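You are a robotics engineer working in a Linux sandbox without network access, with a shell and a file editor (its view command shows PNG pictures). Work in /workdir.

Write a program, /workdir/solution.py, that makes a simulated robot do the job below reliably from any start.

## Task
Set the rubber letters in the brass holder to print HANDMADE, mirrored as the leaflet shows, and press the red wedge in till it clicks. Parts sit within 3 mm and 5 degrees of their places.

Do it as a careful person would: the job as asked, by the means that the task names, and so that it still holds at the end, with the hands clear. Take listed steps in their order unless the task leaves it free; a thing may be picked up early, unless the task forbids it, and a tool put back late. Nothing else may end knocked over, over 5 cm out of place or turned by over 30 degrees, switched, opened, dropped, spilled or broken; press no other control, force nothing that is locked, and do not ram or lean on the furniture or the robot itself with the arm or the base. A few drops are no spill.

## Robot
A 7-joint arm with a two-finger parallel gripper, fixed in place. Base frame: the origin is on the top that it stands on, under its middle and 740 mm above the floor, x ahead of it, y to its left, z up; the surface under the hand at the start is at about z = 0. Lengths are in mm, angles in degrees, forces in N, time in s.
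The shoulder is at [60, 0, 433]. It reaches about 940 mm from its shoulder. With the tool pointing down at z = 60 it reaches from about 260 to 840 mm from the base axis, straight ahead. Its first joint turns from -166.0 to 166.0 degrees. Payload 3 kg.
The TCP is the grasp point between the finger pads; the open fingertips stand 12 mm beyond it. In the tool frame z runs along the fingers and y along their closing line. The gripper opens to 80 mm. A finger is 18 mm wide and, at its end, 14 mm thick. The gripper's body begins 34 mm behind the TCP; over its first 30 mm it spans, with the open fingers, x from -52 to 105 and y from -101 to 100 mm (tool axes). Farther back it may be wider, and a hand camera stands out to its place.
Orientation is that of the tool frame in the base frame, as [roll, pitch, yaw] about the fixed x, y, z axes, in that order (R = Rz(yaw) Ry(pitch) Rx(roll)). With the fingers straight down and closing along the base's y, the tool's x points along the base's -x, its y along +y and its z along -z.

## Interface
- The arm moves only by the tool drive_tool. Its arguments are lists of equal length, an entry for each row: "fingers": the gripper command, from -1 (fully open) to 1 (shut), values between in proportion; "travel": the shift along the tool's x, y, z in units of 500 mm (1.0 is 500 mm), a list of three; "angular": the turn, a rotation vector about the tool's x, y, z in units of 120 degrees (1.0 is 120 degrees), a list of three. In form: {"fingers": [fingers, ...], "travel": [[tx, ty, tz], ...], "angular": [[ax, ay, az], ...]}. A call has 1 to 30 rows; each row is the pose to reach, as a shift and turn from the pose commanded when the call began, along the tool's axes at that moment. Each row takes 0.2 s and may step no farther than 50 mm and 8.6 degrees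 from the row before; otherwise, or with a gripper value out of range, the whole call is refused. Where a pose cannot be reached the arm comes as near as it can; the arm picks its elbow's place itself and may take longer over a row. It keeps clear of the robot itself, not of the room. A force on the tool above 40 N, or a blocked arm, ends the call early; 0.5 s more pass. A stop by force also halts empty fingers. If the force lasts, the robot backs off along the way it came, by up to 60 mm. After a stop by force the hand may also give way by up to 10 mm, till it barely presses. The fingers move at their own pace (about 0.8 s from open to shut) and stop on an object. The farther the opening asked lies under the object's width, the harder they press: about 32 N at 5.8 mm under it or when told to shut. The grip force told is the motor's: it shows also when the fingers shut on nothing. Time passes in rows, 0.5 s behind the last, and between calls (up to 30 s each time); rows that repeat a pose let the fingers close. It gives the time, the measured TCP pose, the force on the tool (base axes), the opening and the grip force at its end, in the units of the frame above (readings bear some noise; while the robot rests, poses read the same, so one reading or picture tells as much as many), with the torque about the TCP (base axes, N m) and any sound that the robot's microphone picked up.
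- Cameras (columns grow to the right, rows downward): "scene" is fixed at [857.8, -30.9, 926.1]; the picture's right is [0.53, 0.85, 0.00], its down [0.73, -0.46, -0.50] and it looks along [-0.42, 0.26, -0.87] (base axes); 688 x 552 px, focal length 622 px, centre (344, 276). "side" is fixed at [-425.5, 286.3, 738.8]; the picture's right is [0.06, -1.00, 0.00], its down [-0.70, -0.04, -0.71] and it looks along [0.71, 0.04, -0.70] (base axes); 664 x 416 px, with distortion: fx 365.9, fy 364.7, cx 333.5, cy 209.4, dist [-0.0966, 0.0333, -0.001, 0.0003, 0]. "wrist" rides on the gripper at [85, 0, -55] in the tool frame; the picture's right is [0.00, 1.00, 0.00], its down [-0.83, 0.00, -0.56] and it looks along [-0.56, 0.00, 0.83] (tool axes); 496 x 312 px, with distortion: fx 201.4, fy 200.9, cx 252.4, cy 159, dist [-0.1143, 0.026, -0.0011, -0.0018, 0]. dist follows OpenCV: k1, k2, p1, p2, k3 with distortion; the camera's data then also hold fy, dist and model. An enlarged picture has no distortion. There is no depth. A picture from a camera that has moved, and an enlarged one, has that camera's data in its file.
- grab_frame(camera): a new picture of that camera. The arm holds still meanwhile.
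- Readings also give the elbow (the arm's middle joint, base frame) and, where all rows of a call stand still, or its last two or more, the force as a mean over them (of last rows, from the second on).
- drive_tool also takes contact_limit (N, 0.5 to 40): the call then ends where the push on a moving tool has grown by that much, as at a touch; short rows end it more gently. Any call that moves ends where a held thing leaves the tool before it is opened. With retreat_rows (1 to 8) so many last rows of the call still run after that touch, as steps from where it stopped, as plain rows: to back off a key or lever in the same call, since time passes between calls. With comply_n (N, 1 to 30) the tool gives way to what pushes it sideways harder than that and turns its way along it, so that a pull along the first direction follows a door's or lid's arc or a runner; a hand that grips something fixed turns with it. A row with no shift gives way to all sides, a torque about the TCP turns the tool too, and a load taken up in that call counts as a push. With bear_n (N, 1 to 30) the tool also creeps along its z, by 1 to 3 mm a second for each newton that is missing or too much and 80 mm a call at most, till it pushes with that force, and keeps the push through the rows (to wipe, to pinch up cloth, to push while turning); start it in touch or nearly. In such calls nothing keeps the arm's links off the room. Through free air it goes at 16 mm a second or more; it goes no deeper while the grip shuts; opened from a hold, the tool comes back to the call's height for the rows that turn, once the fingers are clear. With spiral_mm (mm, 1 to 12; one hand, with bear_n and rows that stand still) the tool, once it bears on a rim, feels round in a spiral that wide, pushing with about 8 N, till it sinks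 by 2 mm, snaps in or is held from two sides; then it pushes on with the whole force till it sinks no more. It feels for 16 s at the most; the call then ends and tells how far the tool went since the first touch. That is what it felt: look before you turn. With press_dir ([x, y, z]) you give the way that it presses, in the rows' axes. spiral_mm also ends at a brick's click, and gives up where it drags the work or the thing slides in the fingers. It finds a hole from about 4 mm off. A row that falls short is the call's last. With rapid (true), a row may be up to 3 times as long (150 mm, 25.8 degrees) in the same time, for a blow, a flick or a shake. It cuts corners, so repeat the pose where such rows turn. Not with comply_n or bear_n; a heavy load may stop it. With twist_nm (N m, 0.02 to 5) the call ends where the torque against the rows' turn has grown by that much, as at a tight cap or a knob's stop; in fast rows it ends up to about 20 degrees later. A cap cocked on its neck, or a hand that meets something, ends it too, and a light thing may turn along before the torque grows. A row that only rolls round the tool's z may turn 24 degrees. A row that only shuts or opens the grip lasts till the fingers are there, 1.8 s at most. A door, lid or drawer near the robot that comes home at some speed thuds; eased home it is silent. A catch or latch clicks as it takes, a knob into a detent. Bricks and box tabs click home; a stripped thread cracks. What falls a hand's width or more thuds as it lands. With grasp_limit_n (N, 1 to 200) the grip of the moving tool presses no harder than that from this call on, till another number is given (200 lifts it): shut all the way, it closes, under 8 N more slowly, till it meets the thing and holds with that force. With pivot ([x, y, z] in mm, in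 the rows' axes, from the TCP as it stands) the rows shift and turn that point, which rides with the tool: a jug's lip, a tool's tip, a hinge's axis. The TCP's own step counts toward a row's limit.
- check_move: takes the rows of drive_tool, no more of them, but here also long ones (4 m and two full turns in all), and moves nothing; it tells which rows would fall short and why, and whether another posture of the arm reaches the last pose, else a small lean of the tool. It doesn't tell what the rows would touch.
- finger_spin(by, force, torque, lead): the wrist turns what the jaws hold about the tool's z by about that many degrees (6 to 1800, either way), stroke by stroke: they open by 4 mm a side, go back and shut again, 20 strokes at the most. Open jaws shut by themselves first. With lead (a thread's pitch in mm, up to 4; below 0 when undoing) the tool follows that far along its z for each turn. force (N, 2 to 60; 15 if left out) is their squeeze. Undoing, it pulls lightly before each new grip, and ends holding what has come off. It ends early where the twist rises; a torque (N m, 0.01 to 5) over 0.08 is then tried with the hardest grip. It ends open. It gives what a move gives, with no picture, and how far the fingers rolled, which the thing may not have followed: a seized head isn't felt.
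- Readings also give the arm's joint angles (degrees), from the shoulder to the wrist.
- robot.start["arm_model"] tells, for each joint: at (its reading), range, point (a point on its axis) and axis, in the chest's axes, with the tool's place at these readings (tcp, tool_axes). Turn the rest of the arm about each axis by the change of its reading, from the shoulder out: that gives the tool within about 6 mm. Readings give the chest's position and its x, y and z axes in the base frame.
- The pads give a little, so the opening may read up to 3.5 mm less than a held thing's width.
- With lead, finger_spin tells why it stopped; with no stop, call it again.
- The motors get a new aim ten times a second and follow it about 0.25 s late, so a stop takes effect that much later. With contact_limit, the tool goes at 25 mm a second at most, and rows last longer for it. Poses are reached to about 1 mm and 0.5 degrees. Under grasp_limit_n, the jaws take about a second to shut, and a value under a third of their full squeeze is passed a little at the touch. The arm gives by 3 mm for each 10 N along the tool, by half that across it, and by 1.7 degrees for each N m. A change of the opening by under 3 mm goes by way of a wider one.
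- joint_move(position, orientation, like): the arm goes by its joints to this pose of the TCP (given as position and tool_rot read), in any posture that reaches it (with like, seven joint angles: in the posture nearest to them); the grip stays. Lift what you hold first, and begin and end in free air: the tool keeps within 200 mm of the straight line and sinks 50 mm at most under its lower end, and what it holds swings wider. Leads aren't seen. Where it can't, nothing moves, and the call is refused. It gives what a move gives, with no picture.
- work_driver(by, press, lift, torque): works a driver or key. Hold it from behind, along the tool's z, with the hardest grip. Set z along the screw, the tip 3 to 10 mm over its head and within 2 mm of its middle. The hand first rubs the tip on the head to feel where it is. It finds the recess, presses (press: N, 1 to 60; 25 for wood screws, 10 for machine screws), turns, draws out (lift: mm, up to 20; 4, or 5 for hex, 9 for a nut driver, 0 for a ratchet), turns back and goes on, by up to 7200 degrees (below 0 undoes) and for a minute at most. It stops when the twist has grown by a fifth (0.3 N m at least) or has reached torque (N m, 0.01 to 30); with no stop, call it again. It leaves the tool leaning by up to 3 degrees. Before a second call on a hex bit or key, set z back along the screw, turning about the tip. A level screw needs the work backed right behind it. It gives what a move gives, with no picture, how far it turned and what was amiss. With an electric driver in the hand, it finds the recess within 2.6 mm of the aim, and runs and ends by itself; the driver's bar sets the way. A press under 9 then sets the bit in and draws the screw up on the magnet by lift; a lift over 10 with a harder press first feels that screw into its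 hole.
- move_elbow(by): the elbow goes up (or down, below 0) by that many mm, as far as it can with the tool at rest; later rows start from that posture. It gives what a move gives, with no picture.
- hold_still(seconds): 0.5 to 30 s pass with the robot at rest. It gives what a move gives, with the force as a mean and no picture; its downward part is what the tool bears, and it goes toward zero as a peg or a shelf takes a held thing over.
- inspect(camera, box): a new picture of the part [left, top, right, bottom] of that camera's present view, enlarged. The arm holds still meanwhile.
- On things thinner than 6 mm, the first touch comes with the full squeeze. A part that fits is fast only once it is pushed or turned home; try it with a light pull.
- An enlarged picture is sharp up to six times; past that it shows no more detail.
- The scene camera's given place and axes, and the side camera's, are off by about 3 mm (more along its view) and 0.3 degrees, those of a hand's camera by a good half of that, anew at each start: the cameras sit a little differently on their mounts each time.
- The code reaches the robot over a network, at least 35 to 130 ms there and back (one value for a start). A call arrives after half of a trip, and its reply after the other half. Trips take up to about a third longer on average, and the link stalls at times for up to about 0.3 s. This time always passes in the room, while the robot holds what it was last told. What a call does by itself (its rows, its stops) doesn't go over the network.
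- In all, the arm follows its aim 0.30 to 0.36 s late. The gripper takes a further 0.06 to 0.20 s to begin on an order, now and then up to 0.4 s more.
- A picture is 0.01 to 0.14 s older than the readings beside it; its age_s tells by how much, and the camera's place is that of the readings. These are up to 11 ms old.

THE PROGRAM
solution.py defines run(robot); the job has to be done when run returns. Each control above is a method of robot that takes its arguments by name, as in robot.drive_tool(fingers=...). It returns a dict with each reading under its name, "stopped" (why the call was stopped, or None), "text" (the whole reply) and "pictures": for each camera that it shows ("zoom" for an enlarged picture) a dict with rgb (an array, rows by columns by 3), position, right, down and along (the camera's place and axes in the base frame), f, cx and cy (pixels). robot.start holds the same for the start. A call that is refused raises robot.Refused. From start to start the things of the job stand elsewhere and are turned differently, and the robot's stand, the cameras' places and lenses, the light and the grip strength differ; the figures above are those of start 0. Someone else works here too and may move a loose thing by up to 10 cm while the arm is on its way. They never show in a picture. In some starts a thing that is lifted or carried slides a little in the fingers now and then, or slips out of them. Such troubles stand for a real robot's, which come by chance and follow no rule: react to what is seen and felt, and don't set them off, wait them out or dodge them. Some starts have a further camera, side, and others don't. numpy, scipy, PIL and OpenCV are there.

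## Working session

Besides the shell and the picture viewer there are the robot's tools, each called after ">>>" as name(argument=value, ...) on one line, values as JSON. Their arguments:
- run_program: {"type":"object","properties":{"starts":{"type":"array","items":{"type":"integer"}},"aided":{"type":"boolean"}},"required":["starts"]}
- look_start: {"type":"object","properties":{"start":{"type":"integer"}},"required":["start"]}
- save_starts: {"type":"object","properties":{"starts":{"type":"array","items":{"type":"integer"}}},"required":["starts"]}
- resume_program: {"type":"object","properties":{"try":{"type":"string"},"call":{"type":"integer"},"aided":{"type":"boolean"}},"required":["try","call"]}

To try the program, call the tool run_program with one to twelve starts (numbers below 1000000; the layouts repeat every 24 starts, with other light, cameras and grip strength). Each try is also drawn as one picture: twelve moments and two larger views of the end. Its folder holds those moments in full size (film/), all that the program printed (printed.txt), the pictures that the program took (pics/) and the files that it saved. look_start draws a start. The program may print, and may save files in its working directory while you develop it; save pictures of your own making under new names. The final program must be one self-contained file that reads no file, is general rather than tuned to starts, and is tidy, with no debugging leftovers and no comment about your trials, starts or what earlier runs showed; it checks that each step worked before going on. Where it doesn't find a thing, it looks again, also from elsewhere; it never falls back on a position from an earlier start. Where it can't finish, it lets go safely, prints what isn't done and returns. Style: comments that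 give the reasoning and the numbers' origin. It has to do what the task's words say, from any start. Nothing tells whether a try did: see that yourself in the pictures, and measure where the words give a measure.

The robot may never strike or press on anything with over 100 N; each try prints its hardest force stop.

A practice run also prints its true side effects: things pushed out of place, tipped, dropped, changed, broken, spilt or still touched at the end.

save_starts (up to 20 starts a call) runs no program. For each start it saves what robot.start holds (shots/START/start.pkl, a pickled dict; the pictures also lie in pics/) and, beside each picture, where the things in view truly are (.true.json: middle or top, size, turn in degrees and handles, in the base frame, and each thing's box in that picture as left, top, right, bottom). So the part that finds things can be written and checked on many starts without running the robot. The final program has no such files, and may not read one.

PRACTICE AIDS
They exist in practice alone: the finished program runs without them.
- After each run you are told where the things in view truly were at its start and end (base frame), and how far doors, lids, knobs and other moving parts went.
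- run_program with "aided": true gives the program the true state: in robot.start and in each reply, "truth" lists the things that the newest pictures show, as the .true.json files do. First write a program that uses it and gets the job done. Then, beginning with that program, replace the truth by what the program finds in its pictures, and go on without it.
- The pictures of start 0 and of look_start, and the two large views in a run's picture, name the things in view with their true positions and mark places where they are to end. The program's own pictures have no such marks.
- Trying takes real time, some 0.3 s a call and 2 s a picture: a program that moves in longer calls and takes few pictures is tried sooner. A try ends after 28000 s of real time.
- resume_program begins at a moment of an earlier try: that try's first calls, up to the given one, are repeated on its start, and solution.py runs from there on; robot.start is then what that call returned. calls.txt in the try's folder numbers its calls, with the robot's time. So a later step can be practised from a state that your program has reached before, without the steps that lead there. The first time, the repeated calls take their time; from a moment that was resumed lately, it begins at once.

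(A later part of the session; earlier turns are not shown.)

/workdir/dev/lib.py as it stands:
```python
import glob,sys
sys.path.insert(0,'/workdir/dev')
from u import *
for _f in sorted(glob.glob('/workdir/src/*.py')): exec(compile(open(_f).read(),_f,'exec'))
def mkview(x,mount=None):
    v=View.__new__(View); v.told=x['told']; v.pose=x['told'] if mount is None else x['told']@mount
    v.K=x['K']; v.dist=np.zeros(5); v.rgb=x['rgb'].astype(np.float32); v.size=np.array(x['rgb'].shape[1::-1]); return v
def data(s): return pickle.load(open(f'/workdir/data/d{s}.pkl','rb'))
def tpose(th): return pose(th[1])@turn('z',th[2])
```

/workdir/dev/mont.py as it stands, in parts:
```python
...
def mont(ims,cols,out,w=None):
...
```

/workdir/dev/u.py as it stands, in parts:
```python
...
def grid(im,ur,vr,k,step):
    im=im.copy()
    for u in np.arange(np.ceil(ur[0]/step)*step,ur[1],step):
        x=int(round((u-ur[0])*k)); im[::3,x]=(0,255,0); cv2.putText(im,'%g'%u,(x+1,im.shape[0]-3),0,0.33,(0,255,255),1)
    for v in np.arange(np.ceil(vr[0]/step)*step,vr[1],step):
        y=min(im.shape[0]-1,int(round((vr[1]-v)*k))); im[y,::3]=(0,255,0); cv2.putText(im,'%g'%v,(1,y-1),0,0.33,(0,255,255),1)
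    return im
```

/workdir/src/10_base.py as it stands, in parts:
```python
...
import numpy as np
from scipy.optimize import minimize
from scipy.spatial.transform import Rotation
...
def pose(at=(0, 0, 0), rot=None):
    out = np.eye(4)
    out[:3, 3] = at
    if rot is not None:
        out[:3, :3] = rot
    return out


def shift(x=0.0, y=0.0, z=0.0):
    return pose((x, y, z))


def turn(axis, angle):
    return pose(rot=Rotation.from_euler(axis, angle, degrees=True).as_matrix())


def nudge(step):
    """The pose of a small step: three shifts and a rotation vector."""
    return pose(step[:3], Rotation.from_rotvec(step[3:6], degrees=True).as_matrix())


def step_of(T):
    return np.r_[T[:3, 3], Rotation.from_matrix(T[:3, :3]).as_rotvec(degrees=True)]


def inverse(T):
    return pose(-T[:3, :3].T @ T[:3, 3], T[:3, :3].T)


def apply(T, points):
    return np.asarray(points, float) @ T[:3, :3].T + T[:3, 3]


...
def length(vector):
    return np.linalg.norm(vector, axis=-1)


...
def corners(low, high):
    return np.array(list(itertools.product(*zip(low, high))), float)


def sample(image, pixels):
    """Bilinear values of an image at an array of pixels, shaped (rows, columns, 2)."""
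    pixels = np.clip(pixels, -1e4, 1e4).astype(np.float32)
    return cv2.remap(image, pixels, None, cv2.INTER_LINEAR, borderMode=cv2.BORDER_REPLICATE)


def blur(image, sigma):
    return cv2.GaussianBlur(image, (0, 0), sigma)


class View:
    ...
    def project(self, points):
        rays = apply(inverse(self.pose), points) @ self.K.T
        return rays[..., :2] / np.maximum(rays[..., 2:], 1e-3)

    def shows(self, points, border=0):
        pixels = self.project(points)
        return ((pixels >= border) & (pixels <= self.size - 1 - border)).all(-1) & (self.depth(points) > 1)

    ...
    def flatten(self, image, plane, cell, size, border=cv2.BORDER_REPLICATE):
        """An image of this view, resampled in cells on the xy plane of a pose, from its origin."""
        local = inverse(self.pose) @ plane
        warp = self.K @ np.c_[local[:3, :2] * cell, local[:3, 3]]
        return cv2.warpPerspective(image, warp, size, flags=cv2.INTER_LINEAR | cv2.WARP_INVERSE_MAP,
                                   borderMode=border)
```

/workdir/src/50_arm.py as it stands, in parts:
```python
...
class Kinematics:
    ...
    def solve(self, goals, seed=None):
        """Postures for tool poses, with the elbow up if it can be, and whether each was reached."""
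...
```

View /workdir/pics/z.png

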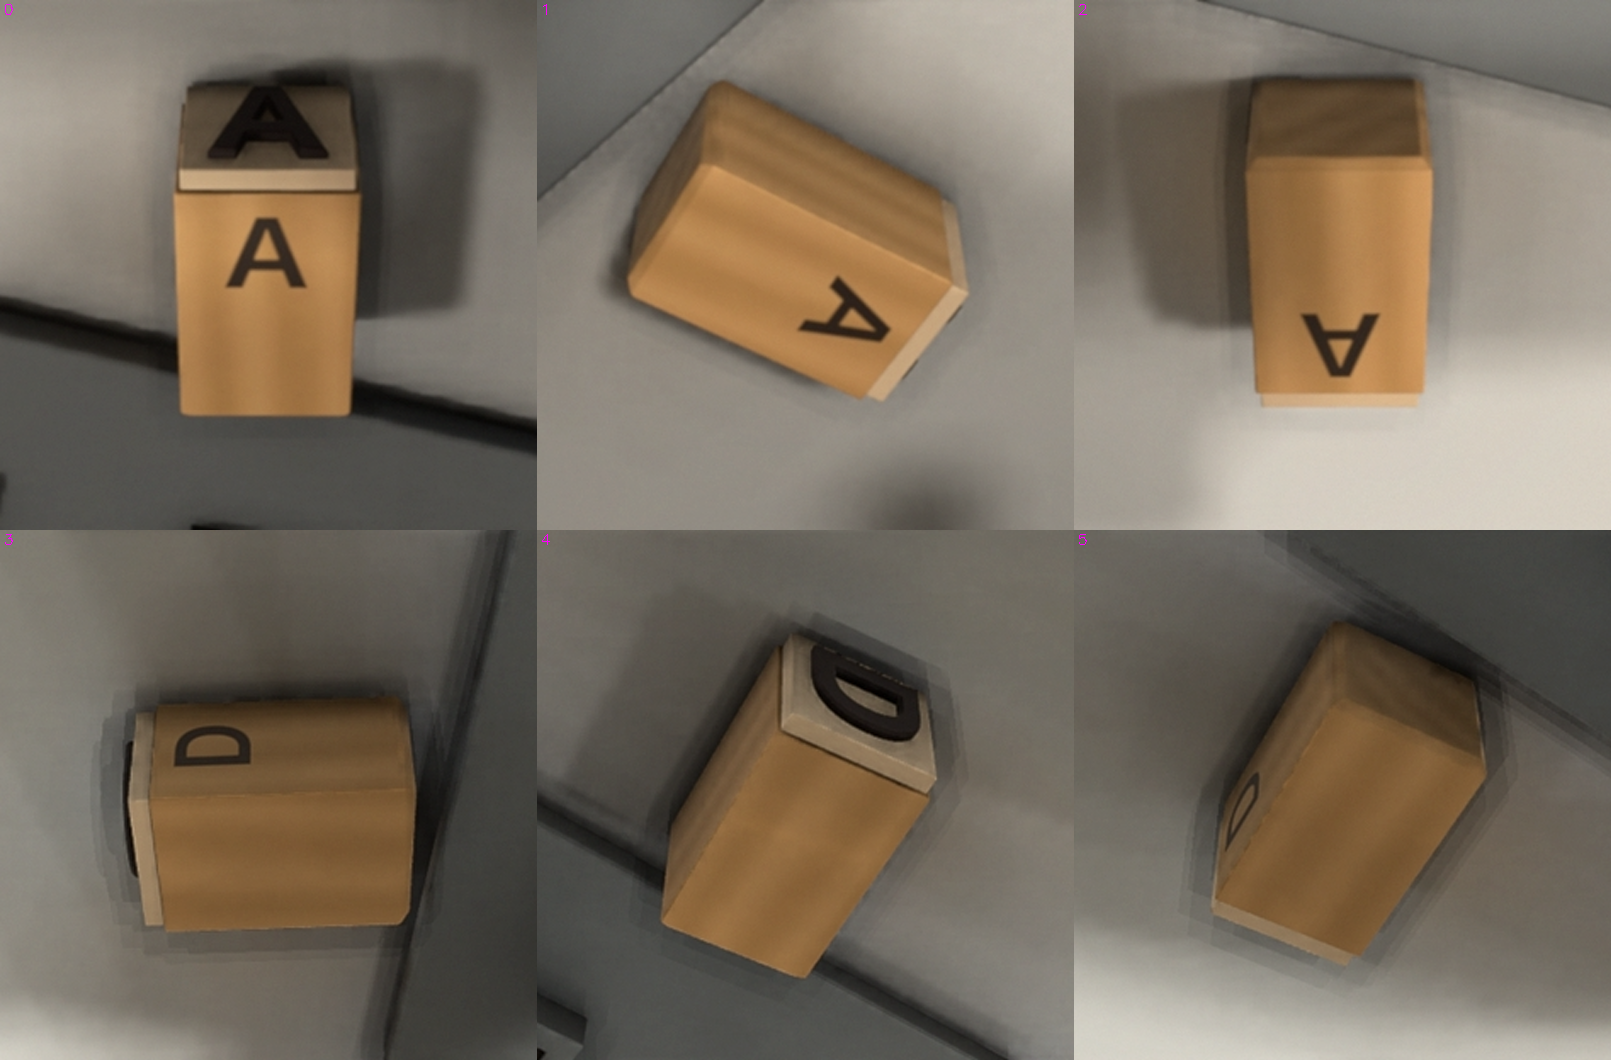

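```bash
cd /workdir; sed -i 's/^from scipy.optimize import minimize$/from scipy.optimize import minimize\nfrom scipy.spatial import ConvexHull/' src/10_base.py
cat > src/30_fit.py <<'E'

# ---------------------------------------------------------------------------------------------
# Fitting solid models to the edges in pictures
# ---------------------------------------------------------------------------------------------

class Shape:
    """Convex parts, and outlines drawn on them, as points along their edges.

    An outline is a closed polygon with the normal of the face that bears it.
    """

    def __init__(self, parts, outlines=(), pitch=1.5):
        self.vertices = np.vstack(parts)
        self.planes, lines = [], []
        for part in parts:
            planes = np.unique(ConvexHull(part).equations.round(5), axis=0)
            self.planes.append(planes)
            on_plane = np.abs(part @ planes[:, :3].T + planes[:, 3]) < 1e-2
            for a, b in itertools.combinations(range(len(part)), 2):
                normals = planes[on_plane[a] & on_plane[b], :3]
                if len(normals) == 2:
                    lines.append((part[a], part[b], *normals))
        for polygon, normal in outlines:
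            lines += [(a, b, normal, normal) for a, b in zip(polygon, np.roll(polygon, -1, 0))]
        rows = []
        for a, b, first, second in lines:
            count = int(round(length(b - a) / pitch))
            rows += [(a + (b - a) * (k + 0.5) / count, (b - a) / length(b - a), first, second)
                     for k in range(count)]
        self.points, self.along, *self.normals = np.array(rows, float).transpose(1, 0, 2)

    def hides(self, eye, points, shrink=0.15):
        """Whether the shape is between an eye and each point, all in its own frame."""
        hidden = np.zeros(len(points), bool)
        for planes in self.planes:
            start = points @ planes[:, :3].T + planes[:, 3] + shrink
            rate = (eye - points) @ planes[:, :3].T
            cross = -start / np.where(np.abs(rate) < 1e-9, 1e-9, rate)
            enter = np.where(rate < 0, cross, 0).max(1).clip(0)
            hidden |= enter < np.where(rate >= 0, cross, 1).min(1).clip(None, 1)
        return hidden

    def edges(self, view, T, screens=()):
        """The edge points that a view shows, with their normals in the picture.

        Screens are other shapes, with their poses, that may be in the way. Soft creases between
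        two faces that are both in view are left out: they hardly show.
        """
        eye = apply(inverse(T), view.eye)
        first, second = (((eye - self.points) * normal).sum(1) > 0 for normal in self.normals)
        bend = (self.normals[0] * self.normals[1]).sum(1)
        keep = (first | second) & ~(first & second & (bend > 0.5) & (bend < 0.999))
        keep &= ~self.hides(eye, self.points) & view.shows(apply(T, self.points), 3)
        for shape, frame in screens:
            keep &= ~shape.hides(apply(inverse(frame), view.eye), apply(inverse(frame) @ T, self.points))
        points = self.points[keep]
        along = view.project(apply(T, points + 0.2 * self.along[keep])) - view.project(apply(T, points))
        return points, along[:, ::-1] * (1, -1) / (length(along)[:, None] + 1e-9)


def edge_colours(view, sigma):
    """Brightness and two colour differences. These weigh more, as a shadow hardly changes them."""
    mix = np.array([[0.25, 0.25, 0.25], [1.2, 0, -1.2], [1.2, -1.2, 0]], np.float32)
    return blur(cv2.transform(view.rgb, mix), sigma)


def find_edges(view, pixels, normals, reach):
    """For each point, the offset along its normal of the likeliest edge, and that edge's contrast."""
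    sigma = max(0.8, reach / 7)
    offsets = np.linspace(-reach - sigma, reach + sigma, 41)
    profile = sample(edge_colours(view, sigma), pixels[:, None] + offsets[:, None] * normals[:, None])
    slope = length(np.gradient(profile, offsets, axis=1)) * sigma / (profile[..., 0].mean(1) + 20)[:, None]
    peak = (slope[:, 1:-1] >= slope[:, :-2]) & (slope[:, 1:-1] > slope[:, 2:])
    best = (peak * np.sqrt(slope[:, 1:-1]) * np.exp(-0.7 * (offsets[1:-1] / reach) ** 2)).argmax(1)
    rows = np.arange(len(pixels))
    before, at, after = (slope[rows, best + k] for k in range(3))
    between = np.clip(0.5 * (after - before) / (2 * at - before - after + 1e-9), -0.5, 0.5)
    return offsets[best + 1] + between * (offsets[1] - offsets[0]), at * peak[rows, best]


def fit(views, shape, T, spread, axes=np.eye(3), reaches=(3, 2, 1.2, 0.8, 0.6), screens=(), mount=None):
    """Moves a shape till its edges lie on those in the views; gives its pose and the share that do.

    The spread says how far it may be from T: three shifts and three turns along the given axes.
    Each round looks for edges within one of the reaches. With a mount, the hand camera's place is
    solved for too and given as a third result.
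    """
    frame = pose(T[:3, 3], axes)
    # The hand camera is said to be off by about 1.7 mm and 0.17 degrees.
    spread = np.array([*spread, *([2, 2, 2, 0.2, 0.2, 0.2] if mount is not None else [])], float)
    state = np.r_[np.zeros(6), step_of(mount) if mount is not None else []]

    def placed(state):
        if mount is not None:
            for view in views:
                view.pose = view.told @ nudge(state[6:])
        return frame @ nudge(state) @ inverse(frame) @ T

    def across(state):
        """Where each edge point lies along its normal, in mm."""
        now = placed(state)
        return np.concatenate([(view.project(apply(now, points)) * normals).sum(1) / scale
                               for view, points, normals, scale in seen])

    share = 0.0
    for reach in reaches:
        now, seen, offsets, contrast = placed(state), [], [], []
        for view in views:
            points, normals = shape.edges(view, now, screens)
            if len(points):
                scale = view.scale(apply(now, points.mean(0)))
                found = find_edges(view, view.project(apply(now, points)), normals, max(reach * scale, 2))
                seen.append((view, points, normals, scale))
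                offsets.append(found[0] / scale)
                contrast.append(found[1])
        if sum(map(len, offsets)) < 20:
            share = 0.0
            break
        offsets, contrast, here = np.concatenate(offsets), np.concatenate(contrast), across(state)
        slopes = np.array([across(state + 0.01 * unit) - here for unit in np.eye(len(state))]).T / 0.01
        # Sensor noise gives contrasts up to about 0.015. An edge point counts as good to 0.4 mm,
        # more than its own noise, as neighbours err alike.
        trust, step = np.clip((contrast - 0.012) / 0.04, 0, 1), np.zeros(len(state))
        for _ in range(5):
            weights = trust / (1 + ((offsets - slopes @ step) / (0.35 * reach)) ** 2) ** 2 / 0.4 ** 2
            step = np.linalg.solve(slopes.T * weights @ slopes + np.diag(spread ** -2),
                                   slopes.T @ (weights * offsets) - state / spread ** 2)
        state = state + step
        share = np.mean((np.abs(offsets - slopes @ step) < 0.35) & (contrast > 0.02))
    return (placed(state), share) + ((nudge(state[6:]),) if mount is not None else ())

E
cat >> dev/lib.py <<'E'
def overlay(v,shape,T,k=2,screens=(),crop=None):
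    im=cv2.resize(np.clip(v.rgb*1.2,0,255).astype(np.uint8),None,fx=k,fy=k,interpolation=cv2.INTER_CUBIC)
    p,n=shape.edges(v,T,screens); px=(v.project(apply(T,p))+0.5)*k-0.5
    for q in px: cv2.circle(im,(int(round(q[0])),int(round(q[1]))),1,(0,255,0),-1)
    if crop:
        c=px.mean(0).astype(int) if len(px) else np.array([200,200]); im=np.pad(im,((crop,crop),(crop,crop),(0,0)))[c[1]:c[1]+2*crop,c[0]:c[0]+2*crop]
    return im
E
cd dev; cat > t_dims.py <<'E'
from lib import *
np.set_printoptions(precision=2,suppress=True,linewidth=200)
def rect(x0,x1,y0,y1,z): return np.array([(x0,y0,z),(x1,y0,z),(x1,y1,z),(x0,y1,z)],float)
def holder(hl=96.8,hw=18.9,mx=91.3,base=6,bl=99.8,top=25):
    return Shape([corners((-bl,-22,0),(bl,22,base)),corners((-hl,-hw,base),(hl,hw,top))],[(rect(mx-4,mx+4,-6,6,top+.1),(0,0,1))],3)
def letter(wt=14,ph=9.6,pt=16.5,ch=1,hw=10):
    return Shape([np.vstack([corners((-hw,-hw,-18+ch),(hw,hw,wt)),rect(-hw+ch,hw-ch,-hw+ch,hw-ch,-18)]),corners((-ph,-ph,wt),(ph,ph,pt))])
def wedge(xf=1.5,zk=2,hx=7.5,hy=10):
    pr=[(-hx,-22),(xf,-22),(hx,zk),(hx,22),(-hx,22)]
    return Shape([np.array([(x,y,z) for x,z in pr for y in(-hy,hy)])])
if __name__=='__main__':
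  M={};ims=[]
  for s in (18,11,3,12):
    D=data(s); sh=[x for x in D['shots'] if x['tag'] in('holder','mark','end')]; th=D['things'][sh[0]['name']]
    V=[mkview(x) for x in sh]; T=shift(z=-13)@tpose(th)
    T1,q,m=fit(V,holder(),T,(3,3,.01,.01,.01,2),mount=np.eye(4),reaches=(4,3,2,1.5,1,.8,.6,.6))
    M[s]=m; print(s,step_of(inverse(T)@T1),q,step_of(m))
    T2,q,m=fit(V,holder(),T1,(3,3,3,1,1,2),mount=m,reaches=(1,.8,.6,.6)); print('   free',step_of(inverse(T)@T2),q,step_of(m))
    for k,vals in dict(hl=(96.4,96.6,96.8,97),hw=(18.5,18.7,18.9,19.1),mx=(90.9,91.1,91.3,91.5),base=(4,5,6,7),bl=(99.4,99.6,99.8,100)).items():
        print('   ',k,[(v,round(fit(V,holder(**{k:v}),T1,(3,3,.01,.01,.01,2),mount=M[s],reaches=(.8,.6))[1],3).item()) for v in vals])
    for v in V: v.pose=v.told@M[s]
    ims+=[overlay(v,holder(),T1,1) for v in V[3:6]]
  pickle.dump(M,open('mounts.pkl','wb')); mont(ims,4,'../pics/z.png')
E
python3 t_dims.py
```

```text
18 [-0.77  1.27  0.   -0.    0.   -1.28] 0.6463897131552918 [-2.56 -2.27  3.13 -0.09 -0.05  1.59]
   free [-0.85  1.3   6.47 -0.02  0.02 -0.88] 0.6434223541048467 [-2.21  1.28 -2.12 -0.12  0.03  1.2 ]
    hl [(96.4, 0.618), (96.6, 0.638), (96.8, 0.64), (97, 0.641)]
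    hw [(18.5, 0.602), (18.7, 0.619), (18.9, 0.64), (19.1, 0.624)]
    mx [(90.9, 0.642), (91.1, 0.629), (91.3, 0.64), (91.5, 0.641)]
    base [(4, 0.644), (5, 0.634), (6, 0.64), (7, 0.622)]
    bl [(99.4, 0.643), (99.6, 0.648), (99.8, 0.64), (100, 0.633)]
11 [ 0.17 -0.74 -0.   -0.    0.   -0.09] 0.9063291139240506 [ 1.19  0.55 -1.54  0.34 -0.14 -0.06]
   free [ 0.4  -0.84 -0.99 -0.4   0.35 -0.09] 0.9042553191489362 [ 1.35  0.29 -0.78  0.35 -0.17 -0.07]
    hl [(96.4, 0.875), (96.6, 0.891), (96.8, 0.898), (97, 0.911)]
    hw [(18.5, 0.871), (18.7, 0.893), (18.9, 0.898), (19.1, 0.87)]
    mx [(90.9, 0.894), (91.1, 0.889), (91.3, 0.898), (91.5, 0.905)]
    base [(4, 0.86), (5, 0.87), (6, 0.898), (7, 0.904)]
    bl [(99.4, 0.9), (99.6, 0.898), (99.8, 0.898), (100, 0.902)]
3 [-0.15 -0.31  0.    0.    0.    0.06] 0.926007326007326 [-1.82  2.88  2.45  0.6   0.28  0.03]
   free [-0.2  -0.34  0.15  0.1   0.14  0.02] 0.9252199413489736 [-1.48  3.21  2.37  0.66  0.19  0.05]
    hl [(96.4, 0.905), (96.6, 0.911), (96.8, 0.912), (97, 0.914)]
    hw [(18.5, 0.863), (18.7, 0.891), (18.9, 0.912), (19.1, 0.882)]
    mx [(90.9, 0.907), (91.1, 0.911), (91.3, 0.912), (91.5, 0.925)]
    base [(4, 0.902), (5, 0.908), (6, 0.912), (7, 0.929)]
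    bl [(99.4, 0.913), (99.6, 0.92), (99.8, 0.912), (100, 0.923)]
12 [ 0.45  0.37 -0.   -0.    0.   -0.48] 0.6578663793103449 [ 0.37  4.38 -1.32  0.67 -0.12  0.57]
   free [ 0.71  0.21 -3.82 -0.52  0.09 -0.41] 0.6929303831624393 [ 0.05  1.78  1.26  0.52 -0.05  0.55]
    hl [(96.4, 0.687), (96.6, 0.663), (96.8, 0.66), (97, 0.66)]
    hw [(18.5, 0.609), (18.7, 0.645), (18.9, 0.66), (19.1, 0.649)]
    mx [(90.9, 0.648), (91.1, 0.665), (91.3, 0.66), (91.5, 0.665)]
    base [(4, 0.651), (5, 0.654), (6, 0.66), (7, 0.654)]
    bl [(99.4, 0.661), (99.6, 0.659), (99.8, 0.66), (100, 0.656)]
```

View /workdir/pics/z.png

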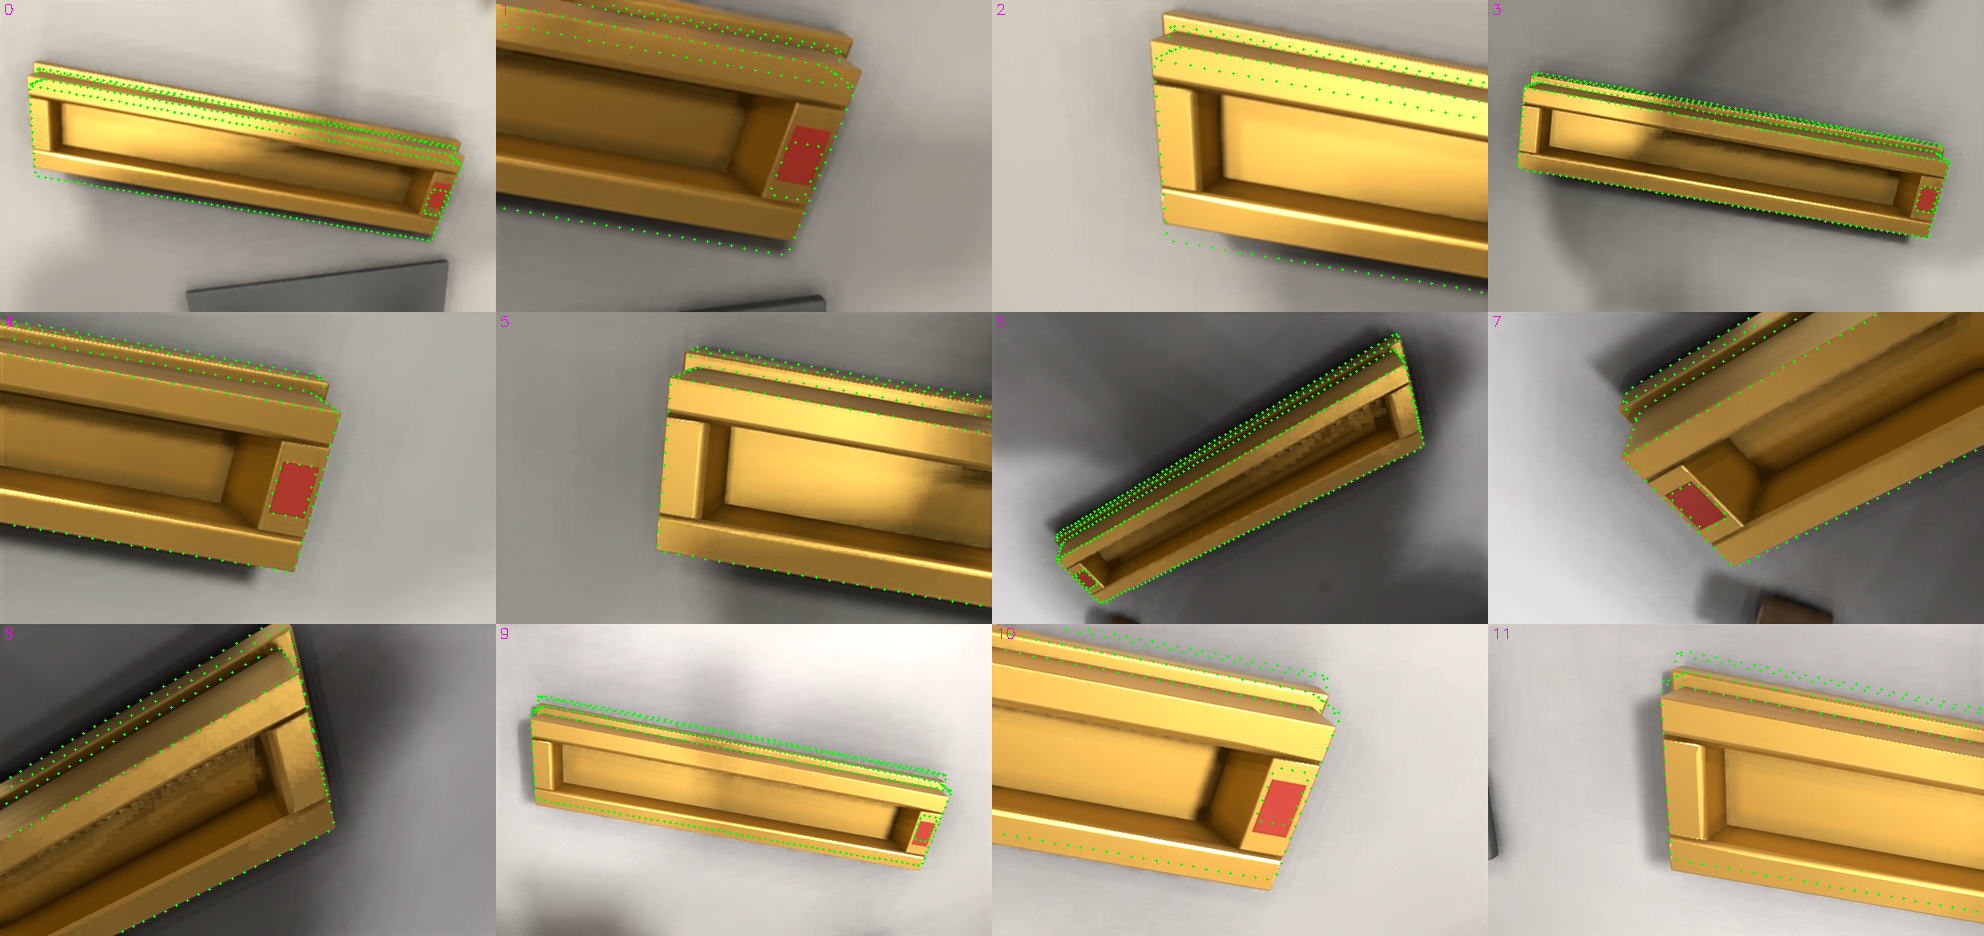

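```bash
cd /workdir; python3 - <<'E'
s=open('src/30_fit.py').read()
s=s.replace('''    def hides(self, eye, points, shrink=0.15):
        """Whether the shape is between an eye and each point, all in its own frame."""
        hidden = np.zeros(len(points), bool)
        for planes in self.planes:
            start = points @ planes[:, :3].T + planes[:, 3] + shrink
''','''    def hides(self, eye, points):
        """Whether the shape is between an eye and each point, all in its own frame."""
        hidden = np.zeros(len(points), bool)
        for planes in self.planes:
            start = points @ planes[:, :3].T + planes[:, 3] + 0.15  # a point on a face is not hidden by it
''')
s=s.replace('''    def edges(self, view, T, screens=()):''','''    def edges(self, view, T, screens=(), bold=False):''')
s=s.replace('''        two faces that are both in view are left out: they hardly show.
''','''        two faces that are both in view are left out: they hardly show. The bold edges are the
        outer contour and the outlines.
''')
s=s.replace('''        for shape, frame in screens:''','''        if bold:
            behind = self.points + (self.points - eye)
            keep &= (bend > 0.999) | ((first ^ second) & ~self.hides(eye, behind))
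        for shape, frame in screens:''')
a=s.index('def edge_colours'); b=s.index('    peak = (slope')
s=s[:a]+'''def tints(rgb):
    """Red over blue and red over green, as logarithms, which a shadow hardly changes."""
    logs = np.log(rgb + 8)
    return logs[..., :1] - logs[..., 2:0:-1]


def find_edges(view, pixels, normals, reach, by_tint):
    """For each point, the offset along its normal of the likeliest edge, and that edge's contrast.

    Tint alone passes over shadows and highlights; plain colours place an edge without bias.
    """
    sigma = max(0.8, reach / 7)
    offsets = np.linspace(-reach - sigma, reach + sigma, 41)
    profile = sample(blur(view.rgb, sigma), pixels[:, None] + offsets[:, None] * normals[:, None])
    if by_tint:
        profile = 0.5 * tints(profile)
    else:
        profile = profile @ np.array([[0.25, 0.25, 0.25], [1.2, 0, -1.2], [1.2, -1.2, 0]]).T
        profile /= profile[..., :1].mean(1, keepdims=True) + 20
    slope = length(np.gradient(profile, offsets, axis=1)) * sigma
'''+s[b:]
s=s.replace('''            points, normals = shape.edges(view, now, screens)''','''            points, normals = shape.edges(view, now, screens, bold=reach > 1.5)''')
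s=s.replace('''                found = find_edges(view, view.project(apply(now, points)), normals, max(reach * scale, 2))
''','''                found = find_edges(view, view.project(apply(now, points)), normals, max(reach * scale, 2),
                                   by_tint=reach > 1.5)
''')
s=s.replace('''    Each round looks for edges within one of the reaches. With''','''    Each round looks for edges within one of the reaches; the wide ones use only the bold edges and
    tint, so as not to catch on a parallel edge nearby. With''')
open('src/30_fit.py','w').write(s)
E
cd dev; cat > t_dims2.py <<'E'
from t_dims import *
M={};ims=[]
for s in (18,11,3,12):
    D=data(s); sh=[x for x in D['shots'] if x['tag'] in('holder','mark','end')]; th=D['things'][sh[0]['name']]
    V=[mkview(x) for x in sh]; T=shift(z=-13)@tpose(th)
    T1,q,m=fit(V,holder(),T,(3,3,.01,.01,.01,2),mount=np.eye(4),reaches=(7,5,3,2,2,1,.8,.6,.6))
    M[s]=m; print(s,step_of(inverse(T)@T1),q,step_of(m))
    for k,vals in dict(hl=(96.8,97,97.2),hw=(18.7,18.8,18.9),mx=(91.3,91.5,91.7),base=(6,6.5,7,8),bl=(99.6,99.8,100),top=(24.5,25,25.5)).items():
        print('   ',k,[(v,round(fit(V,holder(**{k:v}),T1,(3,3,.01,.01,.01,2),mount=M[s],reaches=(.8,.6))[1],3).item()) for v in vals],end='')
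    print()
    for v in V: v.pose=v.told@M[s]
    if s in (18,12): ims+=[overlay(v,holder(),T1,2,crop=260) for v in (V[1],V[2],V[4],V[8])]
pickle.dump(M,open('mounts.pkl','wb')); mont(ims,4,'../pics/z.png')
E
python3 t_dims2.py
```

```text
18 [ 0.19 -0.29  0.   -0.    0.    0.33] 0.9518987341772152 [ 0.15  3.57  6.04  0.26  0.09 -0.07]
    hl [(96.8, 0.942), (97, 0.952), (97.2, 0.945)]    hw [(18.7, 0.94), (18.8, 0.949), (18.9, 0.942)]    mx [(91.3, 0.942), (91.5, 0.947), (91.7, 0.96)]    base [(6, 0.942), (6.5, 0.947), (7, 0.94), (8, 0.94)]    bl [(99.6, 0.95), (99.8, 0.942), (100, 0.949)]    top [(24.5, 0.955), (25, 0.942), (25.5, 0.944)]
11 [ 0.11 -0.75 -0.   -0.    0.   -0.09] 0.8972672064777328 [ 1.39  0.19 -1.38  0.27 -0.19 -0.08]
    hl [(96.8, 0.897), (97, 0.903), (97.2, 0.914)]    hw [(18.7, 0.898), (18.8, 0.889), (18.9, 0.897)]    mx [(91.3, 0.897), (91.5, 0.902), (91.7, 0.9)]    base [(6, 0.897), (6.5, 0.902), (7, 0.904), (8, 0.911)]    bl [(99.6, 0.9), (99.8, 0.897), (100, 0.898)]    top [(24.5, 0.908), (25, 0.897), (25.5, 0.891)]
3 [-0.27 -0.42  0.   -0.    0.    0.01] 0.9133627019089574 [-2.34  2.22  2.55  0.45  0.35  0.08]
    hl [(96.8, 0.916), (97, 0.915), (97.2, 0.91)]    hw [(18.7, 0.895), (18.8, 0.91), (18.9, 0.916)]    mx [(91.3, 0.916), (91.5, 0.916), (91.7, 0.929)]    base [(6, 0.916), (6.5, 0.912), (7, 0.917), (8, 0.942)]    bl [(99.6, 0.916), (99.8, 0.916), (100, 0.921)]    top [(24.5, 0.93), (25, 0.916), (25.5, 0.893)]
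12 [-0.22 -1.1   0.   -0.    0.    0.83] 0.8749329039184112 [ 0.45  2.43 -3.9   0.4   0.15 -0.67]
    hl [(96.8, 0.866), (97, 0.883), (97.2, 0.879)]    hw [(18.7, 0.878), (18.8, 0.869), (18.9, 0.866)]    mx [(91.3, 0.866), (91.5, 0.87), (91.7, 0.869)]    base [(6, 0.866), (6.5, 0.868), (7, 0.88), (8, 0.878)]    bl [(99.6, 0.862), (99.8, 0.866), (100, 0.881)]    top [(24.5, 0.876), (25, 0.866), (25.5, 0.86)]
```

View /workdir/pics/z.png

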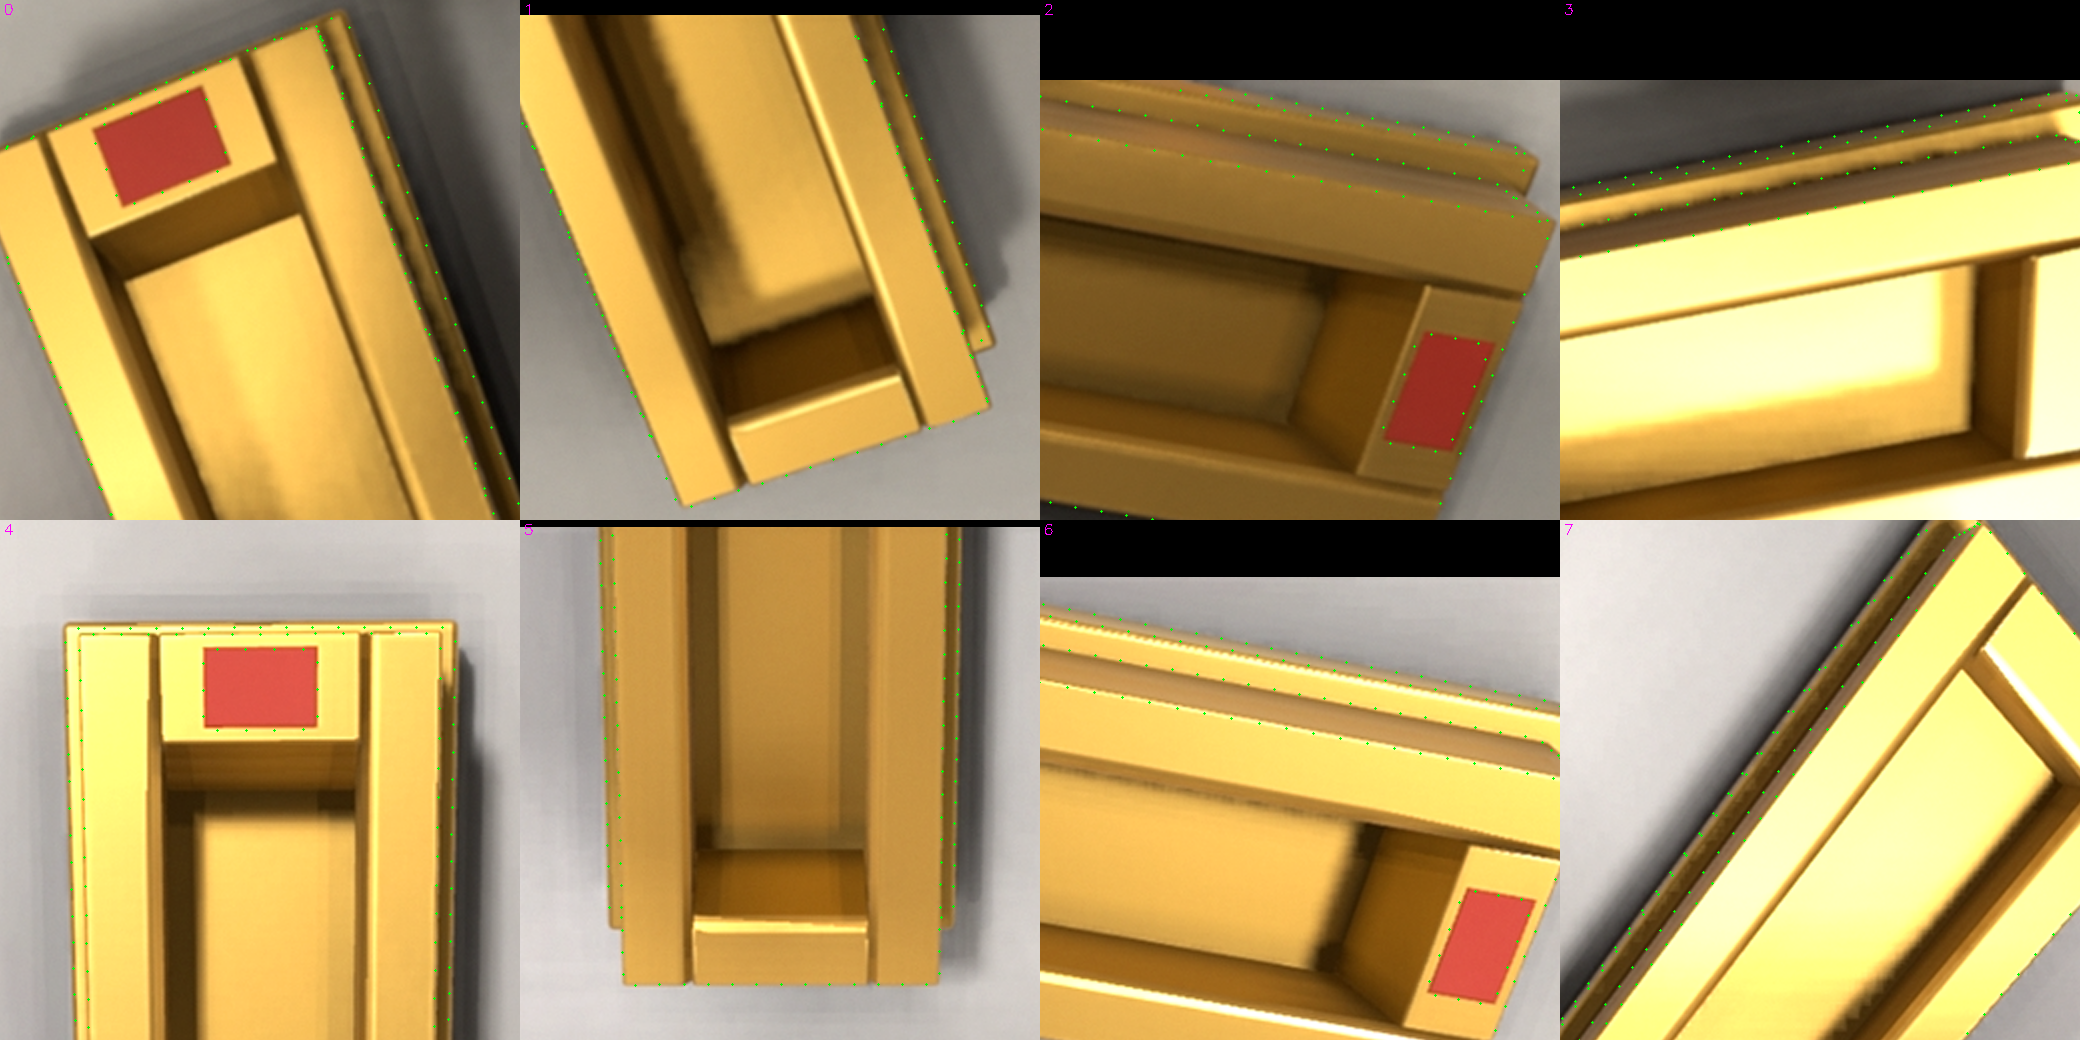

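```bash
cd /workdir; sed -i 's|share = np.mean((np.abs(offsets - slopes @ step) < 0.35) \& (contrast > 0.02))|share = np.mean(np.exp(-((offsets - slopes @ step) / 0.3) ** 2) * (contrast > 0.02))|' src/30_fit.py; cd dev; cat > t_dims3.py <<'E'
from t_dims import *
def holder(hl=97,hw=18.85,mx=91.5,base=7,bl=100,top=25,bw=22,bot=0.3,mw=4):
    return Shape([corners((-bl,-bw,bot),(bl,bw,base)),corners((-hl,-hw,base),(hl,hw,top))],[(rect(mx-mw,mx+mw,-6,6,top+.1),(0,0,1))],3)
if __name__=='__main__':
  sets=[]
  for s in (18,11,3,12):
    D=data(s); sh=[x for x in D['shots'] if x['tag'] in('holder','mark','end')]; th=D['things'][sh[0]['name']]
    V=[mkview(x) for x in sh]; T=shift(z=-13)@tpose(th)
    T1,q,m=fit(V,holder(),T,(3,3,.01,.01,.01,2),mount=np.eye(4),reaches=(7,5,3,2,2,1.4,1,.8,.6,.6))
    sets.append([V,T1,m,T,s])
  P=dict(hl=97,hw=18.85,mx=91.5,base=7,bl=100,top=25,bw=22,bot=0.3); st=dict(hl=.2,hw=.1,mx=.2,base=1,bl=.2,top=.4,bw=.2,bot=.4)
  def ev(P): 
    h=holder(**P); return np.mean([fit(V,h,T1,(3,3,.01,.01,.01,2),mount=m,reaches=(.8,.5))[1] for V,T1,m,T,s in sets])
  best=ev(P)
  for it in range(2):
    for k in P:
        for sg in (1,-1):
            while True:
                Q=dict(P); Q[k]+=sg*st[k]; e=ev(Q)
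                if e>best: best=e;P=Q
                else: break
    print(P,best)
    for z in sets:
        z[1],q,z[2]=fit(z[0],holder(**P),z[1],(3,3,.01,.01,.01,2),mount=z[2],reaches=(2,2,1.4,1,.8,.6,.6)); print(z[4],step_of(inverse(z[3])@z[1]),q,step_of(z[2]))
  pickle.dump({z[4]:z[2] for z in sets},open('mounts.pkl','wb'))
E
time python3 t_dims3.py
```

```text
{'hl': 97.2, 'hw': 18.85, 'mx': 91.7, 'base': 8, 'bl': 100.4, 'top': 25, 'bw': 22, 'bot': 1.1} 0.8262001060515909
18 [ 0.09 -0.25 -0.   -0.    0.    0.25] 0.8207090153935708 [ 0.29  2.91  5.47  0.04  0.04 -0.01]
11 [ 0.06 -0.73 -0.   -0.    0.   -0.07] 0.790631100467254 [ 1.07 -0.29 -1.93  0.14 -0.11 -0.06]
3 [ 0.22 -0.35  0.    0.    0.    0.26] 0.8460077894496394 [-1.24  1.4   1.87  0.21  0.23 -0.18]
12 [-0.11 -0.79  0.   -0.    0.    0.28] 0.7895723970282079 [ 0.68  0.9  -4.    0.09  0.03 -0.12]
{'hl': 97.0, 'hw': 18.950000000000003, 'mx': 91.7, 'base': 8, 'bl': 100.4, 'top': 25, 'bw': 22, 'bot': 1.1} 0.8289639026628985
18 [ 0.06 -0.23 -0.   -0.    0.    0.18] 0.8128586035400512 [ 0.93  2.73  5.51  0.01 -0.11  0.02]
11 [ 0.03 -0.72 -0.   -0.    0.   -0.08] 0.7878755975186327 [ 0.79 -0.19 -1.94  0.16 -0.05 -0.04]
3 [ 0.09 -0.34  0.    0.    0.    0.11] 0.8410975532893408 [-1.35  1.43  1.97  0.23  0.22 -0.04]
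12 [-0.16 -0.81 -0.   -0.    0.    0.31] 0.7774779285280421 [ 0.76  1.1  -3.92  0.14  0.02 -0.14]
real	0m27.962s
user	0m27.887s
sys	0m0.183s
```

```bash
cd /workdir/dev; cat > t_dims4.py <<'E'
from t_dims import *
M=pickle.load(open('mounts.pkl','rb'))
L=[];W=[];G={}
for s in (18,11,3,12):
    D=data(s)
    for i,th in enumerate(D['things']):
        V=[mkview(x,M[s]) for x in D['shots'] if x['name']==i and x['tag'] in('near','far')]
        if not V or 'holder' in th[0]: continue
        if 'rubber' in th[0] and not th[3]:
            T,q=fit(V,letter(),tpose(th),(2,2,.01,.01,.01,2)); 
            if len(V)>1: L.append([V,T])
            G.setdefault(th[0][-1],[]).append((V[-1],T,V[-1].scale(T[:3,3])))
        if 'wedge' in th[0]:
            best=max((fit(V,wedge(),pose(th[1])@turn('z',y)@turn('y',t),(2,2,2,1,1,3))+(y-th[2],t) for y in th[2]+np.arange(0,360,90) for t in ({0:[0],90:[-90],76:[104]}[th[3]])),key=lambda e:e[1])
            print(s,th,best[0][:3,3],best[1:]); W.append([V,best[0]])
def opt(f,P,st,sets,sp):
  def ev(P): 
    h=f(**P); return np.mean([fit(V,h,T1,sp,reaches=(.8,.5))[1] for V,T1 in sets])
  best=ev(P)
  for it in range(2):
    for k in P:
        for sg in (1,-1):
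            while True:
                Q=dict(P); Q[k]+=sg*st[k]; e=ev(Q)
                if e>best: best=e;P=Q
                else: break
    print(P,best)
  return P
PL=opt(letter,dict(wt=14,ph=9.6,pt=16.5,ch=1,hw=10),dict(wt=.25,ph=.1,pt=.25,ch=.3,hw=.1),L,(2,2,.01,.01,.01,2))
PW=opt(wedge,dict(xf=1.5,zk=2,hx=7.5,hy=10),dict(xf=.2,zk=.5,hx=.1,hy=.1),W,(2,2,.5,.5,.5,2))
ims=[];ur=vr=(-11,11)
for g in 'handmestor':
    if g not in G: continue
    # average of the best views; glyph top at z=18
    c=sorted(G[g],key=lambda e:-e[2]*((e[0].eye-e[1][:3,3])[2]/length(e[0].eye-e[1][:3,3]))**4)[:1]
    acc=[]
    for v,T,sc in c:
        T,q=fit([v],letter(**PL),T,(2,2,.01,.01,.01,2)); k=17
        im=v.flatten(v.rgb,T@shift(-11,-11,17.7),1/k,(22*k,22*k))[::-1]; acc.append(im/np.percentile(im,90)*220)
    ims.append(grid(np.clip(np.mean(acc,0),0,255).astype(np.uint8),ur,vr,k,2))
mont(ims,5,'../pics/z.png')
E
time python3 t_dims4.py
```

```text
18 ('red wedge', [232.0, 275.0, 28.0], -180.0, 0) [232.45 274.54  28.02] (np.float64(0.7370065258044947), np.float64(0.0), 0)
11 ('red wedge', [791.0, 236.0, 7.0], 102.0, 90) [791.25 235.68   6.7 ] (np.float64(0.2775113181212306), np.float64(0.0), -90)
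3 ('red wedge', [781.0, 347.0, 7.0], -168.0, 90) [780.98 347.24   7.  ] (np.float64(0.638617925352916), np.float64(90.0), -90)
12 ('red wedge', [689.0, 406.0, 6.0], 108.0, 76) [688.67 406.05   6.61] (np.float64(0.7295172065003057), np.float64(180.0), 104)
{'wt': 14.75, 'ph': 9.6, 'pt': 16.5, 'ch': 1.6, 'hw': 9.9} 0.7867794239133599
{'wt': 15.0, 'ph': 9.5, 'pt': 17.0, 'ch': 1.6, 'hw': 9.9} 0.8047098956744165
{'xf': 0.9000000000000001, 'zk': 3.0, 'hx': 7.5, 'hy': 9.9} 0.6493565399922958
{'xf': 0.7000000000000002, 'zk': 3.0, 'hx': 7.5, 'hy': 9.9} 0.6506024506599102
real	0m27.102s
user	0m26.835s
sys	0m0.345s
```

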